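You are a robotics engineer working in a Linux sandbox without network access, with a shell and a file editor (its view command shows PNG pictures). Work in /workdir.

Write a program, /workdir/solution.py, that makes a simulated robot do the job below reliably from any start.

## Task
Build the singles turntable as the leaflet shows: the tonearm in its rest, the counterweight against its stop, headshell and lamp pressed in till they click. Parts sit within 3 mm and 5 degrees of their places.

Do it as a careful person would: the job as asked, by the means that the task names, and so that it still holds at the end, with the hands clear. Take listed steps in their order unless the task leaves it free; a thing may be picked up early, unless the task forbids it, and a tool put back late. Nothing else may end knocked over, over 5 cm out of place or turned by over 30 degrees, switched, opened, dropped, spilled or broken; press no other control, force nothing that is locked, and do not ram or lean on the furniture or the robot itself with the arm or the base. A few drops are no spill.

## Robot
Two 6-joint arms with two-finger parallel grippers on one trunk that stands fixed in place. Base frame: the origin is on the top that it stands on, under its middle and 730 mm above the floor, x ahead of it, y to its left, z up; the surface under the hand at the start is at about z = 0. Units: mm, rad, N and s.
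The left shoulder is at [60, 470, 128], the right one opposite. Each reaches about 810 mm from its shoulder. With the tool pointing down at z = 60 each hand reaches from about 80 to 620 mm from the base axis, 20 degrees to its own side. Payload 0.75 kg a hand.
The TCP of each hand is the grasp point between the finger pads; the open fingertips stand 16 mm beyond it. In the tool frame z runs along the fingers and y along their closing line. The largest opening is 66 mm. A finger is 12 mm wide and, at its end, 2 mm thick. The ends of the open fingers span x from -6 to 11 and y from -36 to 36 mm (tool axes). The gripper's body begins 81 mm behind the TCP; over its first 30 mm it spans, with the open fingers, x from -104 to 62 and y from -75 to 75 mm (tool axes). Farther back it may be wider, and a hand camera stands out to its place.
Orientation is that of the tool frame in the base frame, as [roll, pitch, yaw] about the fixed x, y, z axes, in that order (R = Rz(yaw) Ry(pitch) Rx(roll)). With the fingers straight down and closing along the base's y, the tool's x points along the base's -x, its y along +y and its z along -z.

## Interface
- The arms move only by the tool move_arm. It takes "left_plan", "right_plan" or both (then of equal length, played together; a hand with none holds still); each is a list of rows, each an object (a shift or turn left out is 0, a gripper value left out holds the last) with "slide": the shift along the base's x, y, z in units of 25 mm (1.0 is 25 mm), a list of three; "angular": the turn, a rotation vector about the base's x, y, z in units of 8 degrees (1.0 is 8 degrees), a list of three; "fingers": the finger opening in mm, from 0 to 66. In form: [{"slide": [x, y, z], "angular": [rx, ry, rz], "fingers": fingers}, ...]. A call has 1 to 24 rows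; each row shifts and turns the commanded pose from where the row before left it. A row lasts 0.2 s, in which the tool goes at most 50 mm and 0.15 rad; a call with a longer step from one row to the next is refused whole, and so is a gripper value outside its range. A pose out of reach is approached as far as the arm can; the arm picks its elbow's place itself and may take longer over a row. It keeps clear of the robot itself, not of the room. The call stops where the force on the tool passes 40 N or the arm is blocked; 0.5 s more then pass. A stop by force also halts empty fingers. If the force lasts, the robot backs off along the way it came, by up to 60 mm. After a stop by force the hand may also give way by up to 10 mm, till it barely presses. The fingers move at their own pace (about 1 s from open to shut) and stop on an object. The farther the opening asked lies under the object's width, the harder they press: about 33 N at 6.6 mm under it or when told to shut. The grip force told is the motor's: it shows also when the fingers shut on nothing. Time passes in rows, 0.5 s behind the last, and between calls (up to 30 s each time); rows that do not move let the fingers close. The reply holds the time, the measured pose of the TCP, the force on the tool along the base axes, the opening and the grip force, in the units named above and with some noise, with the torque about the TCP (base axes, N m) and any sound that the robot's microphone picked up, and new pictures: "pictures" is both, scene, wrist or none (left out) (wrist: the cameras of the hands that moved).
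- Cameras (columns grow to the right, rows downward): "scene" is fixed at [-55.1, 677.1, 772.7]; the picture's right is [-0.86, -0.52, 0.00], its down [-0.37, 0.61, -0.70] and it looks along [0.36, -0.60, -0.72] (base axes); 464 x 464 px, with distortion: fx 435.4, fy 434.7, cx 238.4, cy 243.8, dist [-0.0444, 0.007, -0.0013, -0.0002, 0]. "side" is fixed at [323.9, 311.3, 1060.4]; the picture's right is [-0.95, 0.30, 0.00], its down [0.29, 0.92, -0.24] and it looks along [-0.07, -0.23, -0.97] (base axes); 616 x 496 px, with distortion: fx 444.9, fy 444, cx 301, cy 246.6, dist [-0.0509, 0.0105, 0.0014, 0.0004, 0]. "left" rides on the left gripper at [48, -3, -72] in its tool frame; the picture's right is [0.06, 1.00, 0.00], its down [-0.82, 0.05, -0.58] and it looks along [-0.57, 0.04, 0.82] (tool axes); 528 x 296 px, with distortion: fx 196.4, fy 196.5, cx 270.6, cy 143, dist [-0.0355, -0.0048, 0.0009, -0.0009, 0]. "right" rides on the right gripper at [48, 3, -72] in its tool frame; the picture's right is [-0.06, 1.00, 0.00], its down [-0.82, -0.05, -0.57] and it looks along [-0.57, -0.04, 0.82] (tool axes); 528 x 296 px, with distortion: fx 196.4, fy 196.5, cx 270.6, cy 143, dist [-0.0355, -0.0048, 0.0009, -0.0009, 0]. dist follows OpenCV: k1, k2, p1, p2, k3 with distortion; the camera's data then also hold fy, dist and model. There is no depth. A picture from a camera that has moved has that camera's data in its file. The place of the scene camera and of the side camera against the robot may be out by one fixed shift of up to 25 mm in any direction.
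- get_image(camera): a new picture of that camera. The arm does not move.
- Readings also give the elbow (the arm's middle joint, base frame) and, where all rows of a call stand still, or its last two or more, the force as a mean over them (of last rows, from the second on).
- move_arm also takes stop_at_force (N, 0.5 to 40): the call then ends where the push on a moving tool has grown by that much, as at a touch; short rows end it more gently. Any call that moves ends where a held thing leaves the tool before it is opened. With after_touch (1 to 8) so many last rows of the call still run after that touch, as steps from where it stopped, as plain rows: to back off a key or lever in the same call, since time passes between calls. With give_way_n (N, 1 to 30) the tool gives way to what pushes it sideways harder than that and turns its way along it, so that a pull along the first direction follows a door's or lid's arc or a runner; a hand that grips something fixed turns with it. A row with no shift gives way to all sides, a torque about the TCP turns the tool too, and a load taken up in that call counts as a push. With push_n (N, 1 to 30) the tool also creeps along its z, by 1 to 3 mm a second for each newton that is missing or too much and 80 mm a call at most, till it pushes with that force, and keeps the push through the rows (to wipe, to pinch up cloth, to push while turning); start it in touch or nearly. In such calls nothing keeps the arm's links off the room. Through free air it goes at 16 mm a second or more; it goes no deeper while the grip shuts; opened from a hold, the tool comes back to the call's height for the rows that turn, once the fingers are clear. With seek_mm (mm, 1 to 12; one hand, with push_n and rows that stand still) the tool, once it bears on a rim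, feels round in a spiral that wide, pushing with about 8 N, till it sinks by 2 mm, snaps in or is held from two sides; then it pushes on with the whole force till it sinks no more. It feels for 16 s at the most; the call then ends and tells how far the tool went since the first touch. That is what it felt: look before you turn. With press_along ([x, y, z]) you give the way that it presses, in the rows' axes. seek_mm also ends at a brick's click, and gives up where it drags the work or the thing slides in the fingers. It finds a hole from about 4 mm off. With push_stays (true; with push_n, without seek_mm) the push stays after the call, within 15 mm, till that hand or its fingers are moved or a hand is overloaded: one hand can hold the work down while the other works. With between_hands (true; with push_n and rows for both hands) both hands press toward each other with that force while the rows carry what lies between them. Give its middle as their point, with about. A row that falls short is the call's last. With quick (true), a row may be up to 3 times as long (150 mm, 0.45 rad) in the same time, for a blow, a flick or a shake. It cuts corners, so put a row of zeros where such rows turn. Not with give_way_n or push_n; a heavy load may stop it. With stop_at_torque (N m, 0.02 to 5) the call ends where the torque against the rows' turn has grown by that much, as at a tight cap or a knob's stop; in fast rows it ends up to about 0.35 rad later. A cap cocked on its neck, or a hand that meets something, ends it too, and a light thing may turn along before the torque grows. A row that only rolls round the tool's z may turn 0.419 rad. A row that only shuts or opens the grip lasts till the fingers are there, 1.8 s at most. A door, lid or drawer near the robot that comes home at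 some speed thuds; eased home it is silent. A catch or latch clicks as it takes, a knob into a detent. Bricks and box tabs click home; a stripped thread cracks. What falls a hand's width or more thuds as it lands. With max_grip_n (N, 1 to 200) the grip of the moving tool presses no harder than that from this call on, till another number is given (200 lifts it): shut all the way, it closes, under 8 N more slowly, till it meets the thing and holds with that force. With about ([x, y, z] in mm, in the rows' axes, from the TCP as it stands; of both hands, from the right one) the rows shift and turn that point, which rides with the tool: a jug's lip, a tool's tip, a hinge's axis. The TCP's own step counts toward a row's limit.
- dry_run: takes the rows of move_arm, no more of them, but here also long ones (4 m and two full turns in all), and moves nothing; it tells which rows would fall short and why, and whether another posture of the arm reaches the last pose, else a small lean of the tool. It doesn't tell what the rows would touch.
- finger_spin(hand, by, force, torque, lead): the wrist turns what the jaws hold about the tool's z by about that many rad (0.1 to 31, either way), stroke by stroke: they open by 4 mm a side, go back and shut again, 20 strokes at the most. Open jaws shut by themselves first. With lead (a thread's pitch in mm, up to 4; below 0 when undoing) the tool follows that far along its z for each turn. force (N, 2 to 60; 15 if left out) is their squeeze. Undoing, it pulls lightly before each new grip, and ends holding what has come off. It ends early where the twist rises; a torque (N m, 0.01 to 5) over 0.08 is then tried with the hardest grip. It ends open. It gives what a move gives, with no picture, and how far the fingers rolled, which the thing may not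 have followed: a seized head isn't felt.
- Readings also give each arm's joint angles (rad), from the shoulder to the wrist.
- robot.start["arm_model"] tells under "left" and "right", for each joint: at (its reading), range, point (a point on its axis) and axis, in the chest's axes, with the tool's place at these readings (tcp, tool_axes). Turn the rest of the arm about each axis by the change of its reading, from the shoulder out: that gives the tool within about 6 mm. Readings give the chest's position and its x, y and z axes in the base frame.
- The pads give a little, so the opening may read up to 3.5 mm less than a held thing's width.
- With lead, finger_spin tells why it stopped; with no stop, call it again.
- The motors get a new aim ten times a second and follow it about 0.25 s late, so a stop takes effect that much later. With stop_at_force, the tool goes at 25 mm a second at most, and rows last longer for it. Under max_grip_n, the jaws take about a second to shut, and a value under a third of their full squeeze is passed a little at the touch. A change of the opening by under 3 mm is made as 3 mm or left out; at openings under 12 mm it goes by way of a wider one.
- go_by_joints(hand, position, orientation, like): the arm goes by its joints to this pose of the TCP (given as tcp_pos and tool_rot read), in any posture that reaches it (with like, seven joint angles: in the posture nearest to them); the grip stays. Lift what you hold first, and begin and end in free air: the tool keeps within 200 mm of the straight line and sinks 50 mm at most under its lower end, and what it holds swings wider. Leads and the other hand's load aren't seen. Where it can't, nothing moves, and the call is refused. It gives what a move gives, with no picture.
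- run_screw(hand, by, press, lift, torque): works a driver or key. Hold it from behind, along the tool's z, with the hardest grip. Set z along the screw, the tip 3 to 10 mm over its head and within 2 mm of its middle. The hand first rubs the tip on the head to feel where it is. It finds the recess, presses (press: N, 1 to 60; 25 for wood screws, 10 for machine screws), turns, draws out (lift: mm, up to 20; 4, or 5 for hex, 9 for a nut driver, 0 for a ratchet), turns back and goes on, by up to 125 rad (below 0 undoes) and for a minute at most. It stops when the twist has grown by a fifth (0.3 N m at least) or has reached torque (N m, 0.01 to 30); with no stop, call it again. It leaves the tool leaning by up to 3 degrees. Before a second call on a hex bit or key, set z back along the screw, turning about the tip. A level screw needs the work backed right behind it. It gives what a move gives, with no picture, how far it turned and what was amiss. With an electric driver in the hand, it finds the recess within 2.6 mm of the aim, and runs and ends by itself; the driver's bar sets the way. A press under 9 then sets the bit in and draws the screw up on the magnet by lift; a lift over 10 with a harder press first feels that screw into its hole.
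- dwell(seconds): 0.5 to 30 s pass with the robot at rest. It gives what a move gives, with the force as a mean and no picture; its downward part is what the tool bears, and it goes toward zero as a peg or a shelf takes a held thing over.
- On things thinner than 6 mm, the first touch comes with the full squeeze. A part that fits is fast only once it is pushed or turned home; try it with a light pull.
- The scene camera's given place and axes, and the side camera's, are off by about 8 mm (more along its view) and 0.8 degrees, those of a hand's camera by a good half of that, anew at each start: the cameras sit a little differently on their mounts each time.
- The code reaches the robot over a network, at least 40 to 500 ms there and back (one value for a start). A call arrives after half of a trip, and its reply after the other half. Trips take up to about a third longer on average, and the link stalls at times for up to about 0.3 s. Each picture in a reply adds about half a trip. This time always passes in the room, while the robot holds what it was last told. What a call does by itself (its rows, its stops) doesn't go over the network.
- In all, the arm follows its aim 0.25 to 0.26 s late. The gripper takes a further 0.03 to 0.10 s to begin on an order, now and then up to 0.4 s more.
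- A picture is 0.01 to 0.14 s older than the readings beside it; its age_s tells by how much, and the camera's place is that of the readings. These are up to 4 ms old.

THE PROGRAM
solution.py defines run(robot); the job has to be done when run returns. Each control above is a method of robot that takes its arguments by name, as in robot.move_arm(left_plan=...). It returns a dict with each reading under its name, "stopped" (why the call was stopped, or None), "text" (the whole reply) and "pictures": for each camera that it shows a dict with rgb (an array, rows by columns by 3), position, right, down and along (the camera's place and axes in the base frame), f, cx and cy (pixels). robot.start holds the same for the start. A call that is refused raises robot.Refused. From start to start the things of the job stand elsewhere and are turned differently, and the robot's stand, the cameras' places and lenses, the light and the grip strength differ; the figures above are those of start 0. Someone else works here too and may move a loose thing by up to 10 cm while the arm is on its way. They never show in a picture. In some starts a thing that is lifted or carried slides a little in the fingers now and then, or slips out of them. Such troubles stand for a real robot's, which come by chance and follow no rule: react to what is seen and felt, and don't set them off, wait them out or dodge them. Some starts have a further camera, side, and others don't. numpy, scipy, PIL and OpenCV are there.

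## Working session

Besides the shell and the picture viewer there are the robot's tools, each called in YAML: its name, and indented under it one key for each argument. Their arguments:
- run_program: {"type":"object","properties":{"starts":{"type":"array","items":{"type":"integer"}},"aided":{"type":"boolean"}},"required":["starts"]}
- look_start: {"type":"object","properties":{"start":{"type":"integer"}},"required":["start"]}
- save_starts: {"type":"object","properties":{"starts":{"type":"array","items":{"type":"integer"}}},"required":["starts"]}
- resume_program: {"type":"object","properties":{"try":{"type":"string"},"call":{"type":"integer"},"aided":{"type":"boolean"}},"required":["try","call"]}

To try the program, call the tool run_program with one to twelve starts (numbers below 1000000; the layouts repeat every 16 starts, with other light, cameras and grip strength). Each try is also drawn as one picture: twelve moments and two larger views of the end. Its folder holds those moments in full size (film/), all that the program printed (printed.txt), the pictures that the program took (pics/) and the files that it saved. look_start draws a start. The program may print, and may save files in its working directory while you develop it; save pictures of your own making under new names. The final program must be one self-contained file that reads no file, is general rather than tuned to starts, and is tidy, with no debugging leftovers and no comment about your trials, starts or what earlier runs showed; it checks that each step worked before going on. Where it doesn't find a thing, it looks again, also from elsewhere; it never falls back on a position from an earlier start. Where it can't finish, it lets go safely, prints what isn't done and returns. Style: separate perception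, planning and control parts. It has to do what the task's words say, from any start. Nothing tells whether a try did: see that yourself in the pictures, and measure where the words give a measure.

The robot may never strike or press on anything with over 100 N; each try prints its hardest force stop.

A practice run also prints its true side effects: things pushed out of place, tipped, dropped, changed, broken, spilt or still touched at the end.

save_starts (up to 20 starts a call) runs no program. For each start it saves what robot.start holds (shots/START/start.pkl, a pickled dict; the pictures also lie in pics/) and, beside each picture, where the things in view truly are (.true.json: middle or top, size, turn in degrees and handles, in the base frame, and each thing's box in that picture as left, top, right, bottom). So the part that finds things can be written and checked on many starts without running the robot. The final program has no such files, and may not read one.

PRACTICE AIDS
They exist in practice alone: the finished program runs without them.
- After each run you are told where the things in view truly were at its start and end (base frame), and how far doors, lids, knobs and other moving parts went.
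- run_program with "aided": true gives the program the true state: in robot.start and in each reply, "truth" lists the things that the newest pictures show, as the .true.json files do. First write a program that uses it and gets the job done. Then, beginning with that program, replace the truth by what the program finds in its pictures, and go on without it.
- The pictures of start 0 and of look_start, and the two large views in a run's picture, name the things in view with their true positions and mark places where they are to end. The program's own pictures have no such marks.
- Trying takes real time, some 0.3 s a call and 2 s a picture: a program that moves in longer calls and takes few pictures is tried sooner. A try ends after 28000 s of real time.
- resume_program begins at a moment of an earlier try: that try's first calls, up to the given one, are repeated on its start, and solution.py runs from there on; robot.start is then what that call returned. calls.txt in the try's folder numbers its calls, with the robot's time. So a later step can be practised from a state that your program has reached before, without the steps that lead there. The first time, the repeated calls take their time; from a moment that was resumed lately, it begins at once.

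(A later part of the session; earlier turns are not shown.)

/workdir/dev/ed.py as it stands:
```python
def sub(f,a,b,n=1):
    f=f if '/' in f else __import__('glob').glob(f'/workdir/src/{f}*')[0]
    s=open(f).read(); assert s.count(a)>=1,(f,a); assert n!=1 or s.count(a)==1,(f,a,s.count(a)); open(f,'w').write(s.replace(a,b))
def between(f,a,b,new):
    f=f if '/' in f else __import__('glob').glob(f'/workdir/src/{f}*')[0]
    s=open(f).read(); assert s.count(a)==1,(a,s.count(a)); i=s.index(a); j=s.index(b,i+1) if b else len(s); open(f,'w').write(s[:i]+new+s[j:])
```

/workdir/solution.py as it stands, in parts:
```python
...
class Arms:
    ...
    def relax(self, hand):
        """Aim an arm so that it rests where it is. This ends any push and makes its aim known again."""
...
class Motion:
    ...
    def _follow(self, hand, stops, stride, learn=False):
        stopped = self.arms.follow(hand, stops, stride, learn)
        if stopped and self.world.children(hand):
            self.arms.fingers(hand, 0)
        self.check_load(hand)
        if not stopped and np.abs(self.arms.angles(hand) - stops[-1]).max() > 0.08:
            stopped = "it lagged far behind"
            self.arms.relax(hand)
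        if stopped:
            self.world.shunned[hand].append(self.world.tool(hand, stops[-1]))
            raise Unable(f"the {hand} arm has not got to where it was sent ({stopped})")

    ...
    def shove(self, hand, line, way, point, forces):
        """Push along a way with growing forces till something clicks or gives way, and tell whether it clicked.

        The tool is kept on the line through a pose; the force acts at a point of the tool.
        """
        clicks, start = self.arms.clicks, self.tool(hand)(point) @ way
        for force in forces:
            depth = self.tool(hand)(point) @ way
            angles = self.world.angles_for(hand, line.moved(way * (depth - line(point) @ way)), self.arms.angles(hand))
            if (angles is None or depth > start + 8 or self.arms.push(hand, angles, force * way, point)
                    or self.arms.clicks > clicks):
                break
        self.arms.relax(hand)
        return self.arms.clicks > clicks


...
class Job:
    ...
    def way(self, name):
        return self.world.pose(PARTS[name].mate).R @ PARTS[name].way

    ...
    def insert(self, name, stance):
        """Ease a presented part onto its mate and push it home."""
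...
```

```bash
cd /workdir && cat src/40_find.py
```

```text
RANDOM = np.random.default_rng(1)
WORK_AREA = np.array([[-40, -640], [760, 640]])
SEARCH_SPOTS = [np.array([x, y, 10]) for x in (70, 200, 330, 460) for y in range(-585, 586, 130)]
SIGHT = 420
UPRIGHT = ("plinth", "board", "leaflet")


def in_work_area(points):
    return np.all((points[:, :2] > WORK_AREA[0]) & (points[:, :2] < WORK_AREA[1]), 1)


class Evidence:
    """What a view shows beyond the things that are known: the log odds of each of a shape's materials at each pixel."""

    def __init__(self, world, view, shape, without=(), in_mid_air=False):
        self.shape, self.picture, self.camera = shape, view.picture, world.camera(view)
        things = list(world.scene(view, without).values())
        measure_cast(self.picture, things, self.camera)
        self.rays = np.zeros(self.picture.smooth.shape, np.float32)
        self.distance, material = self.rays[..., 0].copy(), np.zeros(self.rays.shape[:2], np.uint8)
        for rows in np.array_split(np.arange(len(material)), 6):
            rays = self.picture.rays(np.dstack(np.meshgrid(np.arange(material.shape[1]), rows))) @ self.camera.R.T
            hits = cast(things, self.camera.t, rays.reshape(-1, 3))
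            within = in_work_area(self.camera.t + rays.reshape(-1, 3) * hits.distance[:, None])
            self.rays[rows], self.distance[rows] = rays, hits.distance.reshape(len(rows), -1)
            material[rows] = np.where(within, hits.material, UNKNOWN).reshape(len(rows), -1)
        self.depth = cv2.erode(self.distance, np.ones((3, 3)))
        tones, near = self.picture.tones(self.picture.smooth), np.ones((5, 5), np.uint8)
        murky = (cv2.dilate(material, near) != cv2.erode(material, near)) | (material >= PAPER)

        def chance(kind):
            return np.exp(likeness(tones, kind) + TONE_PEAK[kind])

        otherwise = np.exp(self._expected(tones, material)) + 0.04 * sum(map(chance, range(UNKNOWN + 1)))
        most = np.where(murky & (not in_mid_air), 0, np.inf)
        self.odds = {kind: np.minimum(np.log(chance(kind) / otherwise + 0.1), most).astype(np.float32)
                     for kind in {solid.material for solid in shape.solids} - set(NONDESCRIPT)}

    @staticmethod
    def _expected(tones, material):
        """The log likelihood of each pixel if it shows what is known; large surfaces are held to their own shade."""
        broad = np.vstack([likeness(*rows) for rows in zip(np.array_split(tones, 6), np.array_split(material, 6))])
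        expected = broad + TONE_PEAK[material]
        for surface in (TABLE, WOOD, TEAL, MAT):
            own = material == surface
            weights = own * np.exp(broad / 3)
            for _ in range(2):
                sums = cv2.boxFilter(np.dstack([tones * weights[..., None], weights]), -1, (31, 31))
                shade = (sums[..., :3] + 0.02 * TONE_MEAN[surface]) / (sums[..., 3:] + 0.02)
                miss = (tones - shade) @ TONE_WHITENING[surface].T
                miss[..., 0] *= np.where(miss[..., 0] < 0, 0.7, 2.0)
                local = -4 * np.log1p((miss ** 2).sum(-1) / 5)
                weights = own * np.exp((broad + local) / 3)
            expected[own] = local[own] + TONE_PEAK[surface]
        return expected

    def rate(self, Rs, ts, blur):
        """About the summed log odds of the pixels that the shape would cover, for many poses at once."""
        shape, score = self.shape, np.zeros(len(ts))
        centres = self.camera.inv(ts + Rs @ shape.centre)
        margin = -shape.reach * self.picture.focal[0] / np.maximum(centres[:, 2:], 30)
        shown = np.flatnonzero((centres[:, 2] > 30) & (np.linalg.norm(centres, axis=1) < SIGHT + shape.reach)
                               & self.picture.holds(self.picture.project(centres), margin))
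        odds = {kind: cv2.GaussianBlur(cv2.dilate(each, np.ones((3, 3))) if blur > 1.2 else each, (0, 0), blur)
                for kind, each in self.odds.items() if len(shown)}
        for first in range(0, len(shown), 400):
            some = shown[first:first + 400]
            score[some] = self._cover(odds, self.camera.R.T @ Rs[some], self.camera.inv(ts[some]))
        return score

    def _cover(self, odds, Rs, ts):
        """The odds summed over the spots that face the camera, for poses in its frame."""
        spots, seen = self.shape.spots
        points = spots[:, :3].astype(np.float32) @ Rs.astype(np.float32).transpose(0, 2, 1) + ts.astype(np.float32)[:, None]
        eyes = -np.einsum("nij,ni->nj", Rs, ts)
        facing = (eyes @ spots[:, 3:6].T - (spots[:, :3] * spots[:, 3:6]).sum(1)).clip(0)
        area = spots[0, 7] * facing * self.picture.focal[0] ** 2 / np.maximum(points[..., 2], 30) ** 3
        area *= seen[((eyes - self.shape.centre) @ Shape.SIDES.T).argmax(1)] & (points[..., 2] > 30)
        pixels = self.picture.project(points).astype(np.float32)
        area *= cv2.remap(self.depth, pixels, None, cv2.INTER_NEAREST) > np.linalg.norm(points, axis=-1) - 8
        score = 0
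        for kind in np.unique(spots[:, 6]).astype(int):
            own = spots[:, 6] == kind
            score += (cv2.remap(odds[kind], np.ascontiguousarray(pixels[:, own]), None, cv2.INTER_LINEAR) * area[:, own]).sum(1)
        return score

    def judge(self, pose, camera):
        """The summed log odds of the pixels that the shape covers, seen from camera, and how many they are."""
        pose = self.camera @ camera.inv @ pose
        offset = pose(self.shape.centre) - self.camera.t
        near = self.rays @ offset > np.sqrt(max(offset @ offset - self.shape.reach ** 2, 0))
        hits = cast([(self.shape.solids, pose)], self.camera.t, self.rays[near].astype(float))
        shown = (hits.owner == 0) & (hits.distance < self.depth[near] + 4)
        odds = np.hstack([each[near][shown & (hits.material == kind)] for kind, each in self.odds.items()])
        return np.array([odds.sum(), len(odds)], float)

    def propose(self, Rs):
        """For each rotation a place that lays a spot of the shape on a likely pixel, about as if it rested there."""
        spots = self.shape.spots[0]
        picked = spots[RANDOM.integers(len(spots), size=len(Rs))]
        ts = np.full((len(Rs), 3), np.nan)
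        lowest = (Rs[:, 2].astype(np.float32) @ spots[:, :3].T.astype(np.float32)).min(1)
        for kind in np.unique(picked[:, 6]).astype(int):
            own = np.flatnonzero(picked[:, 6] == kind)
            chance = cv2.GaussianBlur(self.odds[kind], (0, 0), 1.2).clip(0).ravel().astype(float) ** 2
            if chance.sum() > 1:
                pixels = RANDOM.choice(len(chance), len(own), p=chance / chance.sum())
                rays = self.rays.reshape(-1, 3)[pixels]
                behind = self.camera.t[2] + rays[:, 2] * self.distance.ravel()[pixels]
                offsets = np.einsum("nij,nj->ni", Rs[own], picked[own, :3])
                floor = np.where(RANDOM.random(len(own)) < 0.6, behind, RANDOM.choice([0, 16, DECK], len(own)))
                way = (floor + offsets[:, 2] - lowest[own] - self.camera.t[2]) / np.minimum(rays[:, 2], -0.1)
                ts[own] = self.camera.t + rays * way[:, None] - offsets
        return ts


def random_rotations(count, upright):
    """Any heading; unless upright, half of them lie on one of the thing's six sides and half are anyhow."""
    yaws = Rotation.from_rotvec(RANDOM.uniform(0, 2 * np.pi, (count, 1)) * Z).as_matrix()
    if upright:
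        return yaws
    sides = np.array([swing(side, Z) for side in (Z, Z, -Z, X, -X, Y, -Y)])
    anyhow = Rotation.from_quat(RANDOM.normal(size=(count, 4))).as_matrix()
    return np.where(RANDOM.random((count, 1, 1)) < 0.5, yaws @ sides[RANDOM.integers(7, size=count)], anyhow)


def distinct(shape, Rs, ts, scores, count, apart):
    """The indices of the best poses that differ from each other by so many mm at the thing's ends."""
    probes = shape.centre + shape.reach * (np.array([Z, -Z]) if shape.is_round else np.array([X, -X, Y]))
    marks = (probes @ Rs.transpose(0, 2, 1) + ts[:, None]).reshape(len(ts), -1) / np.sqrt(len(probes))
    left, chosen = np.argsort(-scores), []
    while len(left) and len(chosen) < count:
        chosen.append(left[0])
        left = left[np.linalg.norm(marks[left] - marks[left[0]], axis=1) > apart]
    return np.array(chosen)


def climb(shape, evidence, Rs, ts, upright=False, count=4):
    """From many guesses, the few poses at which the shape explains the evidence best, the best first."""
    def rate(Rs, ts, blur):
        return sum(each.rate(Rs, ts, blur) for each in evidence)

    freedom = np.array([1, 1, 0, 0, 0, 1] if upright else [1] * 6)
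    size = np.sqrt(shape.reach / 30)
    scores = rate(Rs, ts, 2.0)
    for keep, children, stride, blur in ((80, 16, 5, 2), (50, 24, 3.5, 1.5), (30, 30, 2.5, 1), (20, 40, 1.6, 1),
                                         (12, 50, 1.1, 0.7), (10, 50, 0.7, 0.7)):
        best = distinct(shape, Rs, ts, scores, keep, 6 * size)
        Rs, ts = np.repeat(Rs[best], children, 0), np.repeat(ts[best], children, 0)
        steps = RANDOM.normal(size=(len(ts), 6)) * freedom * stride * size * RANDOM.uniform(0.3, 1.2, (len(ts), 1))
        steps[::children] = 0
        centres = ts + Rs @ shape.centre + steps[:, :3]
        Rs = Rotation.from_rotvec(1.6 * steps[:, 3:] / shape.reach).as_matrix() @ Rs
        ts = centres - Rs @ shape.centre
        scores = rate(Rs, ts, blur)
        best = np.arange(0, len(ts), children) + scores.reshape(-1, children).argmax(1)
        Rs, ts, scores = Rs[best], ts[best], scores[best]
    return [Pose(Rs[i], ts[i]) for i in distinct(shape, Rs, ts, scores, count, 10 * size)]


def guesses(shape, evidence, upright=False, near=None, within=np.inf, count=4, seats=()):
    """Likely poses of a thing that rests somewhere in view, or is swung round on one of some seats."""
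    Rs = random_rotations(len(evidence) * (12000 // len(evidence)), upright)
    ts = np.vstack([each.propose(share) for each, share in zip(evidence, np.split(Rs, len(evidence)))])
    if upright:
        ts[:, 2] *= 0
    centres = (ts + Rs @ shape.centre)[:, :2]
    good = in_work_area(centres)
    if near is not None:
        good &= np.linalg.norm(centres - near[:2], axis=1) < within
    good = RANDOM.permutation(np.flatnonzero(good))[:4000]
    Rs, ts = Rs[good], ts[good]
    for seat in seats:
        Rs, ts = np.vstack([Rs, random_rotations(400, True) @ seat.R]), np.vstack([ts, np.tile(seat.t, (400, 1))])
    return climb(shape, evidence, Rs, ts, upright, count) if len(ts) else []


@dataclass
class Sighting:
    """A pose of a thing, with the estimate that holds it and how well the views bear it out."""
    world: World
    support: Support
    odds: float
    pixels: float
    merit: float

    @property
    def promising(self):
        return self.sound or self.merit > 2 and self.odds > 0

    @property
    def sound(self):
        """Whether both the colours and the edges speak for it, or many of the edges do."""
        share, count = self.support.share, self.support.count
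        return self.merit > 0 and (share > 0.4 and self.odds > 0.1 * self.pixels > 0 or share > 0.56 and count > 60)


def seat_in(world, name):
    """The pose that a part has on its mate, as a list; that is empty while the mate is not known to stand."""
    mate, seat = SEATS.get(name, (None, None))
    return [world.pose(mate) @ seat] if mate in world.standing() else []


def weigh(world, name, pose, views, evidence, rounds):
    """Try a pose of a thing that stands free: fit it to the views in a copy of the world, and rate the result."""
    world, shape = world.copy(), SHAPES[name]
    if name in UPRIGHT:
        world.put(name, pose, SLIDING, share=2.5)
    else:
        world.put(name, pose, TUMBLING)
    support = world.fit(views, [name], rounds)[name]
    pose = world.mean[name]
    odds, pixels = sum(each.judge(pose, world.camera(view)) for each, view in zip(evidence, views))
    gap = min([height_over_table(shape, pose)]
              + [gap_between((shape, pose), other) for other in world.standing(world.family(name)).values()])
    if any(np.linalg.norm(seat.t - pose.t) < 25 for seat in seat_in(world, name)):
        gap = max(gap, 0)
    merit = max(odds, -0.2 * pixels) / 50 + support.count * (support.share - 0.4) - min(max(abs(gap) - 1, 0) ** 2, 40)
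    return Sighting(world, support, odds, pixels, merit)


def flips(name, pose):
    """The pose of a round part that is turned end over end, as a list; that is empty for other things."""
    middle = Pose(t=BULK.get(name, 0) * Z)
    return [pose @ middle @ Pose(turn(X, 180)) @ middle.inv] if name in BULK and SHAPES[name].is_round else []


def sight(world, name, views, near=None, within=np.inf, rounds=NEAR, known=()):
    """The likely poses of a thing that stands free somewhere in the views, the likeliest first."""
    shape = STOCKED_BOARD if name == "board" and name not in world.parent else SHAPES[name]
    evidence = [Evidence(world, view, shape, world.family(name)) for view in views]
    seats = [seat for seat in seat_in(world, name) if near is not None and np.linalg.norm(seat.t - near) < 100]
    poses = guesses(shape, evidence, name in UPRIGHT, near, within, seats=seats) + seats
    if name == "platter":
        poses += guesses(shape, evidence, True, near, within, count=2)
    poses += [*known, world.pose(name)] if name in world.parent else known
    found = [weigh(world, name, pose, views, evidence, rounds) for pose in poses]
    for _ in range(2 if found and name in BULK else 0):
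        best = max(found, key=lambda each: each.merit).world.pose(name)
        middle = Pose(t=best(BULK[name] * Z))
        level = middle @ Pose(swing(best.R[:, 2], Z)) @ middle.inv @ best
        found += [weigh(world, name, pose, views, evidence, rounds)
                  for pose in (level, *flips(name, best), *flips(name, level))]
    return sorted(found, key=lambda each: -each.merit)


def is_in_doubt(name, found):
    """Whether the likeliest sighting of a part has a close rival that lies the other way round."""
    axis = found[0].world.pose(name).R[:, 2]
    return name in BULK and any(each.merit > found[0].merit - 10 and each.world.pose(name).R[:, 2] @ axis < 0
                                for each in found)


def calibrate(world, hand, views):
    """Find where a hand's camera sits from the fingers in its views: the best of the fits from several first guesses."""
    def attempt(offset):
        trial = world.copy()
        trial.mean[hand, "mount"] = world.mean[hand, "mount"].moved(offset)
        return sum(each.matched for each in trial.fit(views, FINGER_NAMES[hand], FAR).values()), trial

    world.adopt(max(map(attempt, [ORIGIN, *itertools.product((-5, 5), repeat=3)]), key=lambda pair: pair[0])[1])


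def match(world, view, names):
    """A copy of the world that is fitted to the named things and the fingers in a view, and each one's support."""
    def attempt(rounds):
        trial = world.copy()
        support = trial.fit([view], names + sum(FINGER_NAMES.values(), []), rounds)
        return sum(each.matched for each in support.values()), trial, support

    best = attempt(NEAR)
    if best[0] < 0.6 * sum(each.count for each in best[2].values()):
        wide = attempt(FAR[1:])
        best = wide if wide[0] > 1.05 * best[0] else best
    return best[1:]


def shifts(world, view, name):
    """Poses in its parent's frame to which a thing may have shifted: near ones, then the likeliest in the fingers."""
    pose, shape, hand = world.mean[name], SHAPES[name], world.parent[name]
    yield pose
    for step in world.slack[name].T:
        if np.linalg.norm(step * np.repeat([1, shape.reach], 3)) > 3.5:
            yield from (pose.nudged(1.5 * sign * step) for sign in (-1, 1))
    yield from flips(name, pose)
    if hand in HANDS:
        turns = Rotation.from_rotvec(RANDOM.normal(0, 0.55, (6000, 1)) * Y).as_matrix()
        Rs, ts = turns @ pose.R, PAD + turns @ (pose.t - PAD) + RANDOM.normal(0, 10, (len(turns), 3)) * [1, 0, 1]
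        tool = world.view_tool(view, hand)
        scores = Evidence(world, view, shape, [name], True).rate(tool.R @ Rs, tool(ts), 1.0)
        yield from (Pose(Rs[index], ts[index]) for index in distinct(shape, Rs, ts, scores, 8, 6))


def track(world, view, name, support):
    """A pose near a thing's known one that the view bears out clearly better; or None."""
    best, least = None, max(support.share + 0.12, 0.5)
    for pose in shifts(world, view, name):
        trial = world.copy()
        trial.loosen(name)
        trial.mean[name] = pose
        found = trial.fit([view], world.family(name), FAR[1:])[name]
        if found.share > least and found.count > 0.5 * support.count and found.matched > 1.2 * support.matched:
            best, least = trial.mean[name], found.share
        if best and least > 0.68:
            break
    if not best and support.denies and world.parent[name] is None:
        found = sight(world, name, [view], world.centre(name), 140, FAR[1:])
        if found[0].sound and found[0].support.count > 30 and not found[0].support.weak:
            best = found[0].world.mean[name]
    return best


def observe(world, view, without=()):
    """Take in a view, follow things that have shifted, and tell each thing's support. A denied one stays as it was."""
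    world.add_view(view)
    names = [name for name in world.parent if name not in without]
    fitted, support = match(world, view, names)
    for name in sorted(names, key=lambda name: -support[name].count):
        pose = support[name].weak and track(fitted, view, name, support[name])
        if pose:
            world.mean[name] = pose
            if world.parent[name] in HANDS:
                world.slack[name] = slipping(pose)
            world.loosen(name)
            fitted, support = match(world, view, names)
    if any(support[name].denies for name in names):
        fitted = match(world, view, [name for name in names if not support[name].denies])[0]
    world.adopt(fitted)
    return support
```

```bash
cd /workdir && head -c 29000 src/50_plan.py
```

```text
# ======================================================================================
# Planning
# ======================================================================================

class Unable(Exception):
    """A step cannot be done as things stand."""


class Blocked(Unable):
    """An arm has no clear way to where it is to go."""


STANDOFF = 55
LEEWAY = 1.5        # by how much nearer than at first planned a hand may come to things, if need be
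BOTH_WAYS = (0, 180)
MAKESHIFT = 8       # the cost of a grip in which a part cannot be seated


def spins(step):
    return [Pose(turn(Z, angle)) for angle in range(0, 360, step)]


def pointing(compass, tilt):
    """The tool's axes when it points down, leaning by tilt toward a compass direction that its camera faces."""
    return turn(Z, compass) @ turn(Y, 180 - tilt)


def backed(tool, distance):
    return tool @ Pose(t=-distance * Z)


@dataclass(eq=False)
class Grip:
    """A way to hold a part: its pose in the tool's frame, the spot between the pads and its width there."""
    held: Pose
    spot: np.ndarray
    width: float
    cost: float = 0.0

    @property
    def least(self):
        """The least opening that the fingers can read while they hold the part."""
        return max(self.width - 6, 2)

    @property
    def pads(self):
        return self.spot + np.outer((-0.5, 0.5), self.width * Y)

    def holding(self, held):
        return Grip(held, self.spot, self.width, self.cost)


def grips(middle, across, width, cost=0.0, rolls=(0,), leans=range(0, 360, 10)):
    """The grips from all sides that close along a line through a part, from deep ones to those at the very tips."""
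    found = []
    for lean, roll, depth in itertools.product(leans, rolls, (4, 8, 11, 13)):
        R, spot = swing(Y, across) @ turn(Y, lean) @ turn(Z, roll), np.r_[PAD[:2], depth]
        found.append(Grip(Pose(R, middle - R @ spot).inv, spot, width, cost + (depth - 4) ** 2 / 40))
    return found


def makeshifts(middle, across, width, leans=range(0, 360, 20), cost=0):
    """Grips that serve only to get a part up from an awkward place."""
    return grips(middle, across, width, MAKESHIFT + cost, BOTH_WAYS, leans)


def in_view(options):
    """The grips of a slim part, dearer the more the hand's own camera would see it end on."""
    for grip in options:
        grip.cost += (max(40 - degrees_between(grip.held.inv(EYE), Z), 0) / 10) ** 2
    return options


@dataclass
class Misfit:
    """How a part lies against its seat: mm across the way that it goes on, mm short along it, and degrees of tilt."""
    aside: float
    short: float
    tilt: float

    @property
    def none(self):
        return self.aside < 2.8 and abs(self.short) < 3 and self.tilt < 4.8


@dataclass
class Part:
    """What the job needs to know of a part. Its seat, and the way that it goes on, are in its mate's frame."""
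    grips: list
    alike: list         # the turns that leave it as it was
    mate: str
    seat: Pose
    way: np.ndarray
    depth: float        # how far before its seat it first meets its mate
    guides: tuple       # the points of it that have to be in line with its mate
    rests: tuple        # the directions in it that may point up when it lies ready to be taken and seated
    forces: tuple = (7,)        # the pushes that the fingers give it in turn, once it has entered
    button: np.ndarray = None   # where shut fingertips can press it home
    play: tuple = (1, 1, 1)     # by how many degrees it may turn on its seat
    clicks: bool = False
    glides: bool = False        # whether it runs level along its mate up to a stop
    spins: bool = False

    def seats(self, mate):
        return [mate @ self.seat @ turn_ for turn_ in (spins(15) if self.spins else self.alike)]

    def nearest_seat(self, mate, pose):
        return min(self.seats(mate), key=lambda seat: np.linalg.norm(seat.R - pose.R))

    def misfit(self, mate, pose):
        seat, way = self.nearest_seat(mate, pose), mate.R @ self.way
        off = seat(self.guides) - pose(self.guides)
        return Misfit(np.linalg.norm(off - np.outer(off @ way, way), axis=1).max(), (off @ way).min(),
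                      degrees_between(seat.R[:, 2], pose.R[:, 2]))

    def has_entered(self, misfit):
        return misfit.aside < 5 and misfit.short < self.depth - 4 and misfit.tilt < 12

    def slack(self, along):
        """How it may shift on its mate, if by so many mm along its way."""
        return spread(np.maximum(along * np.abs(self.way), 0.6), self.play)


PARTS = {
    "hub": Part(grips(35.5 * Z, Y, 50) + grips(58 * Z, Y, 6.6, 7) + makeshifts(14 * Z, Y, 6.5)
                + makeshifts(35.5 * Z + 17 * Y, Z, 11.7, [0]), spins(15),
                *SEATS["hub"], -Z, 28, (ORIGIN, 30 * Z), (X + Z, Z - X, X, -X)),
    "platter": Part(grips(20 * Z, X + Y, 40.3) + makeshifts(15 * Z, X + Y, 40.3), spins(90),
                    *SEATS["platter"], -Z, 36, (10 * Z, 30 * Z), (Z,), play=(1, 1, 15), spins=True),
    "adapter": Part(grips(5.5 * Z, Y, 37) + grips(7.5 * Z, Y, 37, 1.5) + makeshifts(7 * Z + 11 * Y, Z, 14, [0]), spins(15),
                    *SEATS["adapter"], -Z, 20.8, (ORIGIN, 15 * Z), (Z,)),
    "tonearm": Part(grips(22 * Z, Y, 25.8, 0, BOTH_WAYS) + grips(11 * Z, X, 25.8, 3, BOTH_WAYS)
                    + grips(TUBE - 26 * X, Y, 8.4, 5, BOTH_WAYS) + makeshifts(TUBE - 26 * X, Z, 8.4)
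                    + makeshifts(19 * Z + 4 * Y, Z, 37.7, [0]) + makeshifts(19 * Z - 4 * Y, Z, 37.7, [180]), [Pose()],
                    *SEATS["tonearm"], -Z, 20.9, (ORIGIN, TUBE + REST - PIVOT), (Z,), play=(1, 2.5, 1)),
    "weight": Part(grips(ORIGIN, Y, 31.5) + makeshifts(10 * Y, Z, 20.6, [0]),
                   spins(15) + [spin @ Pose(turn(X, 180)) for spin in spins(15)],
                   *SEATS["weight"], -X, 29.1, (-10 * Z, 10 * Z), (Z, -Z, X, -X), glides=True),
    "headshell": Part(grips(np.array([-28, 0, 3]), Y, 18, 0, BOTH_WAYS) + makeshifts(np.array([-36, 0, -9]), Y, 16.3)
                      + makeshifts(np.array([-28, 0, -5]), Z, 18.9) + makeshifts(np.array([-21.3, 0, 1]), X, 54), [Pose()],
                      *SEATS["headshell"], X, 10, (5 * X, -15 * X), (Z,),
                      (8, 12, 15, 18, 21, 25, 30), clicks=True),
    "lamp": Part(in_view([grip for at in (17, 21, 26, 31, 37) for grip in grips(at * Z, Y, 14, abs(at - 26) / 10)])
                 + makeshifts(23.5 * Z, Z, 47, [0]) + makeshifts(3.5 * Z, Y, 4.6, cost=3), spins(15),
                 *SEATS["lamp"], -Z, 10.9, (ORIGIN, 20 * Z), (X, -X),
                 (6, 9, 12), button=47 * Z, clicks=True)}


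def as_it_rests(name, pose):
    """A loose part's pose, trued up where it stands or lies about level; a round one gets a level y axis."""
    shape, axis = SHAPES[name], pose.R[:, 2]
    rests = [Z, -Z] + ([unit(axis * [1, 1, 0])] if shape.is_round and abs(axis[2]) < 0.5 else [])
    R = next((swing(axis, rest) for rest in rests if degrees_between(axis, rest) < 6), np.eye(3)) @ pose.R
    if shape.is_round:
        R = swing(Z, R[:, 2]) @ turn(Z, bearing(R[:, 2]) if abs(R[2, 2]) < 0.999 else 0)
    return Pose(R, pose(shape.centre) - R @ shape.centre)


@dataclass
class Stance:
    """A hand at a part, to take it or to leave it."""
    hand: str
    grip: Grip
    tool: Pose
    opening: float
    cost: float


PARKING_SPOTS = sorted((np.array([x, y, 0]) for x in range(130, 480, 45) for y in range(-495, 496, 45)),
                       key=lambda spot: np.hypot(0.5 * (spot[0] - 250), spot[1]))


def home(world, hand):
    """The angles at which an arm waits, out of the other's way."""
    linkage = world.linkages[hand]
    return linkage.solve(Pose(pointing(0, 0), linkage.base.t + [230, 0, 110]))


class Planner:
    """Finds clear poses and ways for one hand among the things, with the other arm at home or as given."""

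    def __init__(self, world, hand, other=None, leeway=0.0):
        self.world, self.hand, self.linkage, self.leeway = world, hand, world.linkages[hand], leeway
        other = other or Posture(home(world, OTHER[hand]), WIDEST)
        tool = world.tool(OTHER[hand], other.angles)
        self.things = world.standing()
        self.things.update({name: (SHAPES[name], tool @ world.mean[name]) for name in world.children(OTHER[hand])})
        self.load = [(SHAPES[name], world.mean[name]) for name in world.children(hand)]
        self.robot = [(MAST, Pose()), (GRIPPER, tool), *finger_parts(tool, other.gap),
                      *arm_parts(world.linkages[OTHER[hand]], other.angles)]

    def clearance(self, angles, opening, load=(), without=(), enough=15.0):
        """How near the arm and its load, a list of (shape, pose in the tool), come to anything."""
        tool = self.world.tool(self.hand, angles)
        foot, upper, fore = arm_parts(self.linkage, angles)
        near = [thing for name, thing in self.things.items() if name not in without] + self.robot + [foot]
        moving = [(part, 0) for part in finger_parts(tool, opening)] + [((GRIPPER, tool), 5), (fore, 10)]
        moving += [((shape, tool @ held), 0) for shape, held in load]
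        least = min([height_over_table(*part) - margin for part, margin in moving]
                    + [enough, gap_between((GRIPPER, tool), upper, enough)])
        for (part, margin), thing in itertools.product(moving, near):
            if least > -3:
                least = min(least, gap_between(part, thing, least + margin) - margin)
        return least

    def reach(self, tool):
        """The angles for a pose of the tool and how awkward they are, or None."""
        angles = self.world.angles_for(self.hand, tool)
        room = self.linkage.room(angles)
        if room < 0.04:
            return None
        stretch = max(1.1 - angles[2] + self.linkage.crank, 0)
        strain = np.array([max(0.35 - room, 0) / 0.15, stretch / 0.4, angles[3] / 1.2, angles[5] / 4])
        trouble = sum(max(1 - tool.apart(pose, 100) / 90, 0) for pose in self.world.shunned[self.hand])
        return angles, strain @ strain + 6 * trouble

    # ---- stances

    def stance(self, name, grip, poses, away, under=np.inf):
        """The best stance at a part in any of some like poses; away is how the part moves there or from there."""
        options = []
        for tool in (pose @ grip.held.inv for pose in poses):
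            reached = lean_cost(tool) < under and self.reach(tool)
            if reached:
                options.append((lean_cost(tool) + reached[1], tool))
        best = None
        for (cost, tool), (spare, extra) in itertools.product(sorted(options, key=lambda pair: pair[0]), ((18, 0), (9, 1.5))):
            opening = min(grip.width + spare, WIDEST)
            if cost + extra < under:
                cost += extra + self._crowding(name, grip, tool, opening, away)
                if cost < under:
                    best, under = Stance(self.hand, grip, tool, opening, cost), cost
        return best

    def _crowding(self, name, grip, tool, opening, away):
        """The cost of how near the hand comes to other things at a stance, and on its ways there and back."""
        if min(gap_between(part, (SHAPES[name], tool @ grip.held), 4)
               for part in finger_parts(tool, opening) + [(GRIPPER, tool)]) < 2 - self.leeway:
            return np.inf
        checks = [(tool, opening, 0.6), (tool, grip.width, 0.6), (backed(tool, 5), opening, 2),
                  (backed(tool, 20), opening, 3), (backed(tool, STANDOFF), opening, 4),
                  (tool.moved(away / 3), grip.width, 1.5), (tool.moved(away), grip.width, 3)]
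        cost = 0
        for pose, gap, least in checks:
            reached = self.reach(pose)
            clear = self.clearance(reached[0], gap, without=[name], enough=least + 4) if reached else -9
            if clear < least - self.leeway:
                return np.inf
            cost = max(cost, 4 * (1 - (clear - least) / 4) ** 2)
        return cost

    def taking(self, name, grip, under=np.inf):
        pose = as_it_rests(name, self.world.pose(name))
        return self.stance(name, grip, [pose @ turn_ for turn_ in PARTS[name].alike], 45 * Z, under)

    def leaving(self, name, grip, under=np.inf):
        part, mate = PARTS[name], self.world.pose(PARTS[name].mate)
        return self.stance(name, grip, part.seats(mate), -(part.depth + 15) * mate.R @ part.way, under)

    def parking(self, name, grip, ups, under=np.inf, room=30, takers=HANDS):
        """A stance that lays a held part, with one of some directions up, on a free spot within a taker's reach."""
        shape = SHAPES[name]
        spots = [spot for spot in PARKING_SPOTS if np.linalg.norm(spot - self.linkage.base.t) < 680
                 and any(np.linalg.norm(spot - self.world.linkages[hand].base.t) < 635 for hand in takers)]
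        for level in (Pose(swing(up, Z)) for up in ups):
            fingers = finger_parts(level @ grip.held.inv, min(grip.width + 18, WIDEST))
            lift = max(-height_over_table(shape, level), *(2 - height_over_table(*finger) for finger in fingers))
            poses = [spin @ level.moved(lift * Z - level(shape.centre) * [1, 1, 0]) for spin in spins(30)]
            free = (self._free(name, [pose.moved(spot) for pose in poses], room) for spot in spots)
            for placed in itertools.islice(filter(None, free), 12 * (least_lean_cost(grip, poses) < under)):
                stance = self.stance(name, grip, placed, 45 * Z, under)
                if stance:
                    return stance
        return None

    def _free(self, name, poses, room):
        """Those of a part's poses that keep so far away from all else."""
        others = [thing for other, thing in self.things.items() if other != name] + [(MAST, Pose())]
        return [pose for pose in poses if all(gap_between((SHAPES[name], pose), other, room) >= room for other in others)]

    def poking(self, name):
        """The best stance with the shut fingertips on a part's button, or None."""
        pose, best = self.world.pose(name), None
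        for compass, tilt in itertools.product(range(0, 360, 30), (0, 12)):
            R = pointing(compass, tilt)
            tool = Pose(R, pose(PARTS[name].button) - R @ FINGERTIP)
            reached = [self.reach(backed(tool, back)) for back in (0, STANDOFF)]
            if all(reached) and all(self.clearance(each[0], 0, without=[name]) > 5 for each in reached):
                cost = reached[0][1] + tilt / 6
                if not best or cost < best.cost:
                    best = Stance(self.hand, None, tool, 0, cost)
        return best

    # ---- ways

    def route(self, start, goal, opening):
        """The postures to pass from start to goal through free air: as low as is safe, else by some detour."""
        ends = [(angles, self.clearance(angles, opening, self.load)) for angles in (start, goal)]

        def spare(stops, least):
            """The clearance on a way beyond what is wanted, which is less near the ends; exact only down to least."""
            found = np.inf
            for a, b in itertools.pairwise(stops):
                for angles in np.linspace(a, b, 2 + int(self._distance(a, b) / 20)):
                    wanted = min(15, *(clear - 1.5 + 0.2 * self._distance(angles, end) for end, clear in ends))
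                    found = min(found, self.clearance(angles, opening, self.load) - wanted)
                    if found < least:
                        return found
            return found

        far = bool(np.linalg.norm(self.linkage.pose(start).t - self.linkage.pose(goal).t) > 100)
        best, best_spare = None, -7
        for height in (0, 110, 140, 180, 230, 290, 350)[far:]:
            stops = [start, self._raised(start, height), self._raised(goal, height), goal]
            found = spare(stops, best_spare)
            if found >= 0:
                return stops[1:]
            if found > best_spare:
                best, best_spare = stops, found
        if best_spare < -3:
            best = self._detour(start, goal, lambda a, b: spare([a, b], -2) > -2) or best
        if not best:
            raise Blocked("no clear way for the arm")
        return best[1:]

    def _detour(self, start, goal, is_clear):
        """A way found by growing random clear steps from both ends till they meet, with its corners cut; or None."""
        trees, anchors = ([[start]], [[goal]]), np.array([start, goal, home(self.world, self.hand)])
        for attempt in range(900):
            own, other = trees[attempt % 2], trees[1 - attempt % 2]
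            target = RANDOM.dirichlet((0.4, 0.4, 0.3)) @ anchors + RANDOM.normal([0, -0.1, 0, 0, 0, 0], [0.25] * 5 + [0.6])
            path = min(own, key=lambda path: self._distance(path[-1], target))
            step = path[-1] + (target - path[-1]) * min(RANDOM.uniform(30, 120) / self._distance(path[-1], target), 1)
            if self.linkage.room(step) > 0.04 and is_clear(step, path[-1]):
                own.append(path + [step])
                rest = min(other, key=lambda path: self._distance(path[-1], step))
                if is_clear(rest[-1], step):
                    return cut_corners((own[-1] + rest[::-1])[::1 if own is trees[0] else -1], is_clear)
        return None

    def _distance(self, a, b):
        return float(np.linalg.norm((a - b) * [450, 450, 400, 200, 200, 110]))

    def _raised(self, angles, height):
        """The posture that has the tool at least this high, drawn toward the shoulder where the arm falls short."""
        tool = self.linkage.pose(angles)
        rise = max(height - tool.t[2], 0)
        for share in (0, 0.3, 0.6, 1):
            inward = unit((self.linkage.base.t - tool.t) * [1, 1, 0]) * share * rise
            raised = self.linkage.solve(tool.moved(rise * Z + inward), angles)
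            if self.linkage.room(raised) > 0:
                return raised
        return angles

    def viewpoints(self, target, start, distance=70, earlier=(), without=(), along=Z):
        """Yield (cost, hand, angles) for views of a point, the best first: about along a line, and unlike earlier ones."""
        queue = []
        for compass, tilt, further in itertools.product(range(0, 360, 30), range(-45, 61, 15), (0, 40, 130)):
            tool = backed(Pose(pointing(compass, tilt), target), distance + further)
            reached = self.reach(tool)
            if reached:
                eye = tool(EYE)
                repeated = sum(max(1 - degrees_between(eye - target, other - target) / 45, 0) for other in earlier)
                cost = reached[1] + self._distance(start, reached[0]) / 200 + 8 * repeated + further / 15
                cost += 8 * (1 - abs(unit(eye - target) @ along)) + (tilt / 45) ** 2
                heapq.heappush(queue, (cost, tuple(reached[0]), tuple(eye)))
        things = [thing for name, thing in self.things.items() if name not in without] + self.robot
        things = [(shape.solids, pose) for shape, pose in things]
        spots = target + 10 * np.array([ORIGIN, X, -X, Y, -Y])
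        while queue:
            cost, angles, eye = heapq.heappop(queue)
            if not eye:
                yield cost, self.hand, np.array(angles)
            elif self.clearance(np.array(angles), WIDEST) >= 15:
                free = cast(things, np.array(eye), unit(spots - eye)).distance > np.linalg.norm(spots - eye, axis=1) - 12
                heapq.heappush(queue, (cost + 10 * (1 - free.mean()), angles, ()))


def cut_corners(stops, is_clear):
    """A way without the stops that it can do without."""
    if len(stops) < 3:
        return stops
    onward = next((index for index in range(len(stops) - 1, 1, -1) if is_clear(stops[0], stops[index])), 1)
    return stops[:1] + cut_corners(stops[onward:], is_clear)


def lean_cost(tool):
    """A tool works best pointing down."""
    lean = np.degrees(np.arccos(np.clip(-tool.R[2, 2], -1, 1)))
    return (lean / 22) ** 2 + (max(lean - 50, 0) / 8) ** 2 if lean < 80 else np.inf


def least_lean_cost(grip, poses):
    return min(lean_cost(pose @ grip.held.inv) for pose in poses)


def nearest_tool(poses, held, like):
    """The tool's pose for that one of a part's like poses which needs the least turn from an earlier choice."""
    return min((pose @ held.inv for pose in poses), key=lambda tool: np.linalg.norm(tool.R - like.R))


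@dataclass
class Handover:
    """The stances of two hands that meet in mid-air, and the cost of that and of seating the part after it."""
    giving: Stance
    taking: Stance
    cost: float


HANDING, PARKING, STRANDED = 12, 18, 50     # the costs of a handover, of a new grip from the table, and of neither


def seating_grips(world, name):
    """The grips that suit a part's seat, each after the least that it can cost there, the cheapest first."""
    seats = PARTS[name].seats(world.pose(PARTS[name].mate))
    bounds = [(grip.cost + least_lean_cost(grip, seats), grip) for grip in PARTS[name].grips]
    return sorted((pair for pair in bounds if pair[0] < MAKESHIFT), key=lambda pair: pair[0])


class Relay:
    """Plans how a part gets from a giver's grip into one that seats it: by way of the other hand, or of the table."""

    def __init__(self, world, name, giver, leeway=0.0):
        self.world, self.name, self.least, self.onward = world, name, 4 - leeway, {}
        self.giver, self.taker = (Planner(world, hand, leeway=leeway) for hand in (giver, OTHER[giver]))
        part, options = PARTS[name], seating_grips(world, name)
        self.seaters = [planner.hand for planner in (self.giver, self.taker)
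                        if any(planner.leaving(name, grip, 12) for _, grip in options[:24])]
        self.detour = np.inf
        if self.seaters == [giver]:
            self.back = Relay(world, name, OTHER[giver])
            self.detour = PARKING + 4 if any(self.back.parking(grip, 12) for _, grip in options[:2]) else np.inf
            options += [(HANDING + grip.cost - MAKESHIFT, grip) for grip in part.grips if grip.cost >= MAKESHIFT]
        self.options = [(bound, grip, grip.holding(grip.held @ turn_)) for bound, grip in options
                        for turn_ in part.alike[::2 if len(part.alike) > 4 else 1]]
        self.axes = np.array([turned.held.R[2] for _, _, turned in self.options]).reshape(-1, 3)
        self.probes = np.array([turned.held.inv(self._edges(turned.width)) for _, _, turned in self.options])

    def parking(self, grip, under):
        """The giver's stance to lay the part ready for a hand that can seat it, if that costs under so much."""
        return self.giver.parking(self.name, grip, PARTS[self.name].rests, under, takers=self.seaters)

    @staticmethod
    def _edges(width):
        """Points along the edges of the open and the shut fingers."""
        return np.vstack([pose(shape.solids[0].corners[:4] * (1 - share) + shape.solids[0].corners[4:] * share)
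                          for opening in (width, width + 12) for shape, pose in finger_parts(Pose(), opening)
                          for share in (0, 0.15, 0.35)])

    def handover(self, grip, under):
        """The best handover from a grip, if it costs under so much."""
        facing = np.flatnonzero(self.axes @ grip.held.R[2] < 0.25)
        if not len(facing):
            return None
        probes = grip.held(self.probes[facing])
        gaps = np.min([shape.distance(pose.inv(probes.reshape(-1, 3))).reshape(len(facing), -1).min(1)
                       for shape, pose in finger_parts(Pose(), grip.width)], 0)
        best, tries = None, 0
        bounds = np.array([self.options[index][0] for index in facing]) + HANDING + self._tightness(gaps)
        for bound, index in sorted(zip(bounds, facing)):
            if bound >= under or tries > (8 if best else 16):
                break
            least, second, turned = self.options[index]
            cost = HANDING + self._tightness(self._gap(grip, turned))
            if cost + least < under:
                cost += self._onward(second, least)
                meeting = cost < under and self._meeting(grip, turned, under - cost)
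                tries += cost < under or second.cost >= MAKESHIFT
                if meeting:
                    best = Handover(*meeting, cost + meeting[0].cost)
                    under = best.cost - 0.5
        return best

    def _tightness(self, gap):
        return np.where(gap < self.least, np.inf, (9 - np.minimum(gap, 9)) ** 2 / 8)

    def _onward(self, grip, least):
        """The cost of getting the part from one of the taker's grips to its seat."""
        if grip not in self.onward and grip.cost < MAKESHIFT:
            stance = self.taker.leaving(self.name, grip, 20)
            self.onward[grip] = grip.cost + stance.cost if stance else least + self.detour
        elif grip not in self.onward:
            handover = self.back.handover(grip, HANDING + 8)
            self.onward[grip] = least - HANDING + handover.cost if handover else np.inf
        return self.onward[grip]

    def _gap(self, first, second):
        """How near the two hands come to each other, as the one closes in and the other lets go."""
        def hand(grip, spare, back):
            tool = backed(grip.held.inv, back)
            return [(part, 0) for part in finger_parts(tool, min(grip.width + spare, WIDEST))] + [((GRIPPER, tool), 5)]

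        if min(gap_between(part, (SHAPES[self.name], Pose()), 4) for part, _ in hand(second, 12, 0)) < 2:
            return 0.0
        least = 9.0
        for one, other in (((0, 0), (12, 0)), ((0, 0), (0, 0)), ((12, 0), (0, 0)), ((0, 0), (12, 15)), ((12, 15), (0, 0))):
            for (a, margin), (b, more) in itertools.product(hand(first, *one), hand(second, *other)):
                if least > self.least:
                    least = min(least, gap_between(a, b, least + margin + more) - margin - more)
        return least

    def _meeting(self, first, second, under):
        """The stances of the giver and the taker at the handiest place to meet, or None."""
        giver, taker = self.giver, self.taker
        across = unit(first.held.R[2] - second.held.R[2])
        onward = unit(taker.linkage.base.t - giver.linkage.base.t)
        options = []
        for roll, yaw, x, z in itertools.product(range(0, 360, 30), (-25, 0, 25), (250, 340), (200, 280)):
            pose = Pose(turn(Z, yaw) @ turn(onward, roll) @ swing(across, onward), (x, 0, z))
            tools = [pose @ grip.held.inv for grip in (first, second)]
            reached = [max(tool.R[2, 2] for tool in tools) < 0.2 and each.reach(tool)
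                       for each, tool in zip((giver, taker), tools)]
            if all(reached):
                options.append((0.3 * (reached[0][1] + reached[1][1]) + (z - 200) / 200, tools, reached[0][0]))
        for cost, tools, angles in sorted(options, key=lambda option: option[0])[:8]:
            near = Planner(self.world, taker.hand, Posture(angles, first.width))
            ways = [taker.reach(backed(tools[1], back)) for back in (STANDOFF, 22, 0)]
            if (cost < under and all(ways) and giver.reach(backed(tools[0], STANDOFF))
                    and giver.clearance(angles, first.width, [(SHAPES[self.name], first.held)], [self.name]) >= 15
                    and all(near.clearance(way[0], second.width, (), [self.name], 3) >= 2 for way in ways)):
                return [Stance(each.hand, grip, tool, min(grip.width + 12, WIDEST), cost)
                        for each, grip, tool in zip((giver, taker), (first, second), tools)]
        return None


def choose_grip(world, name, leeway=0.0):
    """The best stance to take a part: to seat it with that hand, else with the other, else to lay it ready; or None."""
    part = PARTS[name]
    loose = [as_it_rests(name, world.pose(name)) @ turn_ for turn_ in part.alike]
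    seats = part.seats(world.pose(part.mate))
    planners = [Planner(world, hand, leeway=leeway) for hand in HANDS]
    bounds = [(grip.cost + least_lean_cost(grip, loose), least_lean_cost(grip, seats), grip) for grip in part.grips]
    best, under = None, 30.0
    for (first, last, grip), planner in itertools.product(sorted(bounds, key=lambda each: each[0] + each[1]), planners):
        take = (grip.cost < MAKESHIFT and first + last < under
                and planner.taking(name, grip, under - grip.cost - last))
        leave = take and planner.leaving(name, grip, under - grip.cost - take.cost)
        if leave:
            best, under = take, grip.cost + take.cost + leave.cost - 0.3
    if under < HANDING + 3:
        return best
    relays, found, under = {hand: Relay(world, name, hand, leeway) for hand in HANDS}, 0, under if best else np.inf
    for (first, _, grip), planner in itertools.product(sorted(bounds, key=lambda each: each[0]), planners):
        allowed = min(under - HANDING, 25)
        take = found < 4 and first < allowed and planner.taking(name, grip, allowed - grip.cost)
        if take:
            cost = grip.cost + take.cost
            onward = min(under - cost, STRANDED)
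           
```

```bash
cd /workdir && tail -c +28900 src/50_plan.py; cat dev/lint.py; cat dev/build.py
```

```text
            cost = grip.cost + take.cost
            onward = min(under - cost, STRANDED)
            parked = relays[planner.hand].parking(grip, min(onward - PARKING, 12))
            onward = PARKING + parked.cost if parked else onward
            handover = relays[planner.hand].handover(grip, onward)
            if parked or handover or not best:
                best, under = take, cost + (handover.cost if handover else onward) - 1
                found += under < HANDING + PARKING
    return best
import ast,builtins,sys,re
src=open(sys.argv[1] if len(sys.argv)>1 else '/workdir/solution.py').read(); T=ast.parse(src)
import symtable
top=symtable.symtable(src,'s','exec'); G={s.get_name() for s in top.get_symbols() if s.is_assigned() or s.is_imported() or s.is_namespace()}
def walk(t):
    for s in t.get_symbols():
        if s.is_global() and s.is_referenced() and s.get_name() not in G and not hasattr(builtins,s.get_name()): print('undefined',s.get_name(),'in',t.get_name())
        if t.get_type()=='function' and s.is_local() and not s.is_referenced() and not s.get_name().startswith(('_','.')) and s.get_name()!='self' and not any(s.get_name() in [x.get_name() for x in c.get_symbols()] for c in t.get_children()): print('unused local',s.get_name(),'in',t.get_name())
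    for c in t.get_children(): walk(c)
walk(top)
words=re.findall(r'\w+',src)
from collections import Counter
C=Counter(words)
for n in ast.walk(T):
    if isinstance(n,(ast.FunctionDef,ast.ClassDef)) and C[n.name]<2 and not n.name.startswith('__'): print('unused',n.name)
for g in G:
    if C[g]<2: print('unused global',g)
attrs={n.attr for n in ast.walk(T) if isinstance(n,ast.Attribute) and isinstance(n.ctx,ast.Store)}|{n.name for n in ast.walk(T) if isinstance(n,ast.FunctionDef)}|{t.id for c in ast.walk(T) if isinstance(c,ast.ClassDef) for n in c.body for t in ast.walk(n) if isinstance(t,ast.Name) and isinstance(t.ctx,ast.Store)}
for n in ast.walk(T):
    if isinstance(n,ast.Attribute) and isinstance(n.ctx,ast.Load) and n.attr not in attrs and re.search(r'(self|world|motion|arms|scout|part|planner|picture)$',ast.unparse(n.value)): print('attr?',ast.unparse(n),n.lineno)
print('longest line',max(map(len,src.split('\n'))))
"""python dev/build.py [extra files]: concatenates src/ into solution.py"""
import glob,json,re,sys
NAMES='table teal mat black silver steel brass wood red yellow white band dull hole paper finger unknown'.split()
def fill(text,dims=None,digits=1):
    d=dims or json.load(open('/workdir/dev/dims.json')); T=json.load(open('/workdir/dev/tones.json'))
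    text=text.replace('$TONES',''.join(('    ('+', '.join('%.3f'%v for v in t).replace('-0.000','0.000')+'),').ljust(80)+'# '+n+'\n' for t,n in zip(T,NAMES)))
    return re.sub(r'\$(\w+)',lambda m:'%g'%round(d[m[1]],digits) if digits==1 else repr(float(d[m[1]])),text)
def parts(): return [(f,fill(open(f).read()) if 'models' in f else open(f).read()) for f in sorted(glob.glob('/workdir/src/*.py'))]
if __name__=='__main__':
    P=[t.strip('\n') for f,t in parts()]+[open(f).read() for f in sys.argv[1:]]
    open('/workdir/solution.py','w').write(P[0]+'\n\n'+'\n\n\n'.join(P[1:]).rstrip('\n')+'\n')
```

```bash
cd /workdir && cp -r src dev/src_029 && python - <<'E'
import sys; sys.path.insert(0,'dev')
from ed import *
sub('60','"""Push along a way with growing forces till something clicks or gives way, and tell whether it clicked.','"""Push along a way with growing forces till something clicks or gives way.')
sub('60','''        self.arms.relax(hand)
        return self.arms.clicks > clicks
''','''        self.arms.relax(hand)
''')
E
grep -n "shove" src/*.py; python dev/build.py && python dev/lint.py; wc solution.py; grep -n "open(\|/workdir\|truth\|pickle" solution.py; cp solution.py dev/solution_030.py
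```

```text
src/60_control.py:228:    def shove(self, hand, line, way, point, forces):
src/70_job.py:318:            self.motion.shove(hand, line, self.way(name), self.world.mean[name](part.guides[0]), part.forces)
src/70_job.py:394:        motion.shove(hand, motion.tool(hand), way, FINGERTIP, self.POKES)
unused local eye in outline
unused local points in distance
unused local y in genexpr
unused local tool in finger_parts
unused local opening in finger_parts
unused local shadow in _search
unused local parent in children
unused local without in standing
unused local without in scene
unused local otherwise in __init__
unused local most in __init__
unused local blur in rate
unused local shown in judge
unused local rounds in sight
unused local without in observe
unused local mate in seats
unused local without in clearance
unused local pose in taking
unused local takers in parking
unused local lift in parking
unused local spot in genexpr
unused local others in _free
unused local without in viewpoints
unused local seats in seating_grips
unused local probes in handover
unused local pose in _meeting
unused local leeway in choose_grip
unused local loose in choose_grip
unused local seats in choose_grip
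unused local chest in __init__
unused local hand in _rows
unused local start in _rows
unused local end in _rows
unused local hand in _line
unused local target in look_at
unused local distance in look_at
unused local eyes in look_at
unused local pose in grasp
longest line 128
  2716  15961 134345 solution.py
```

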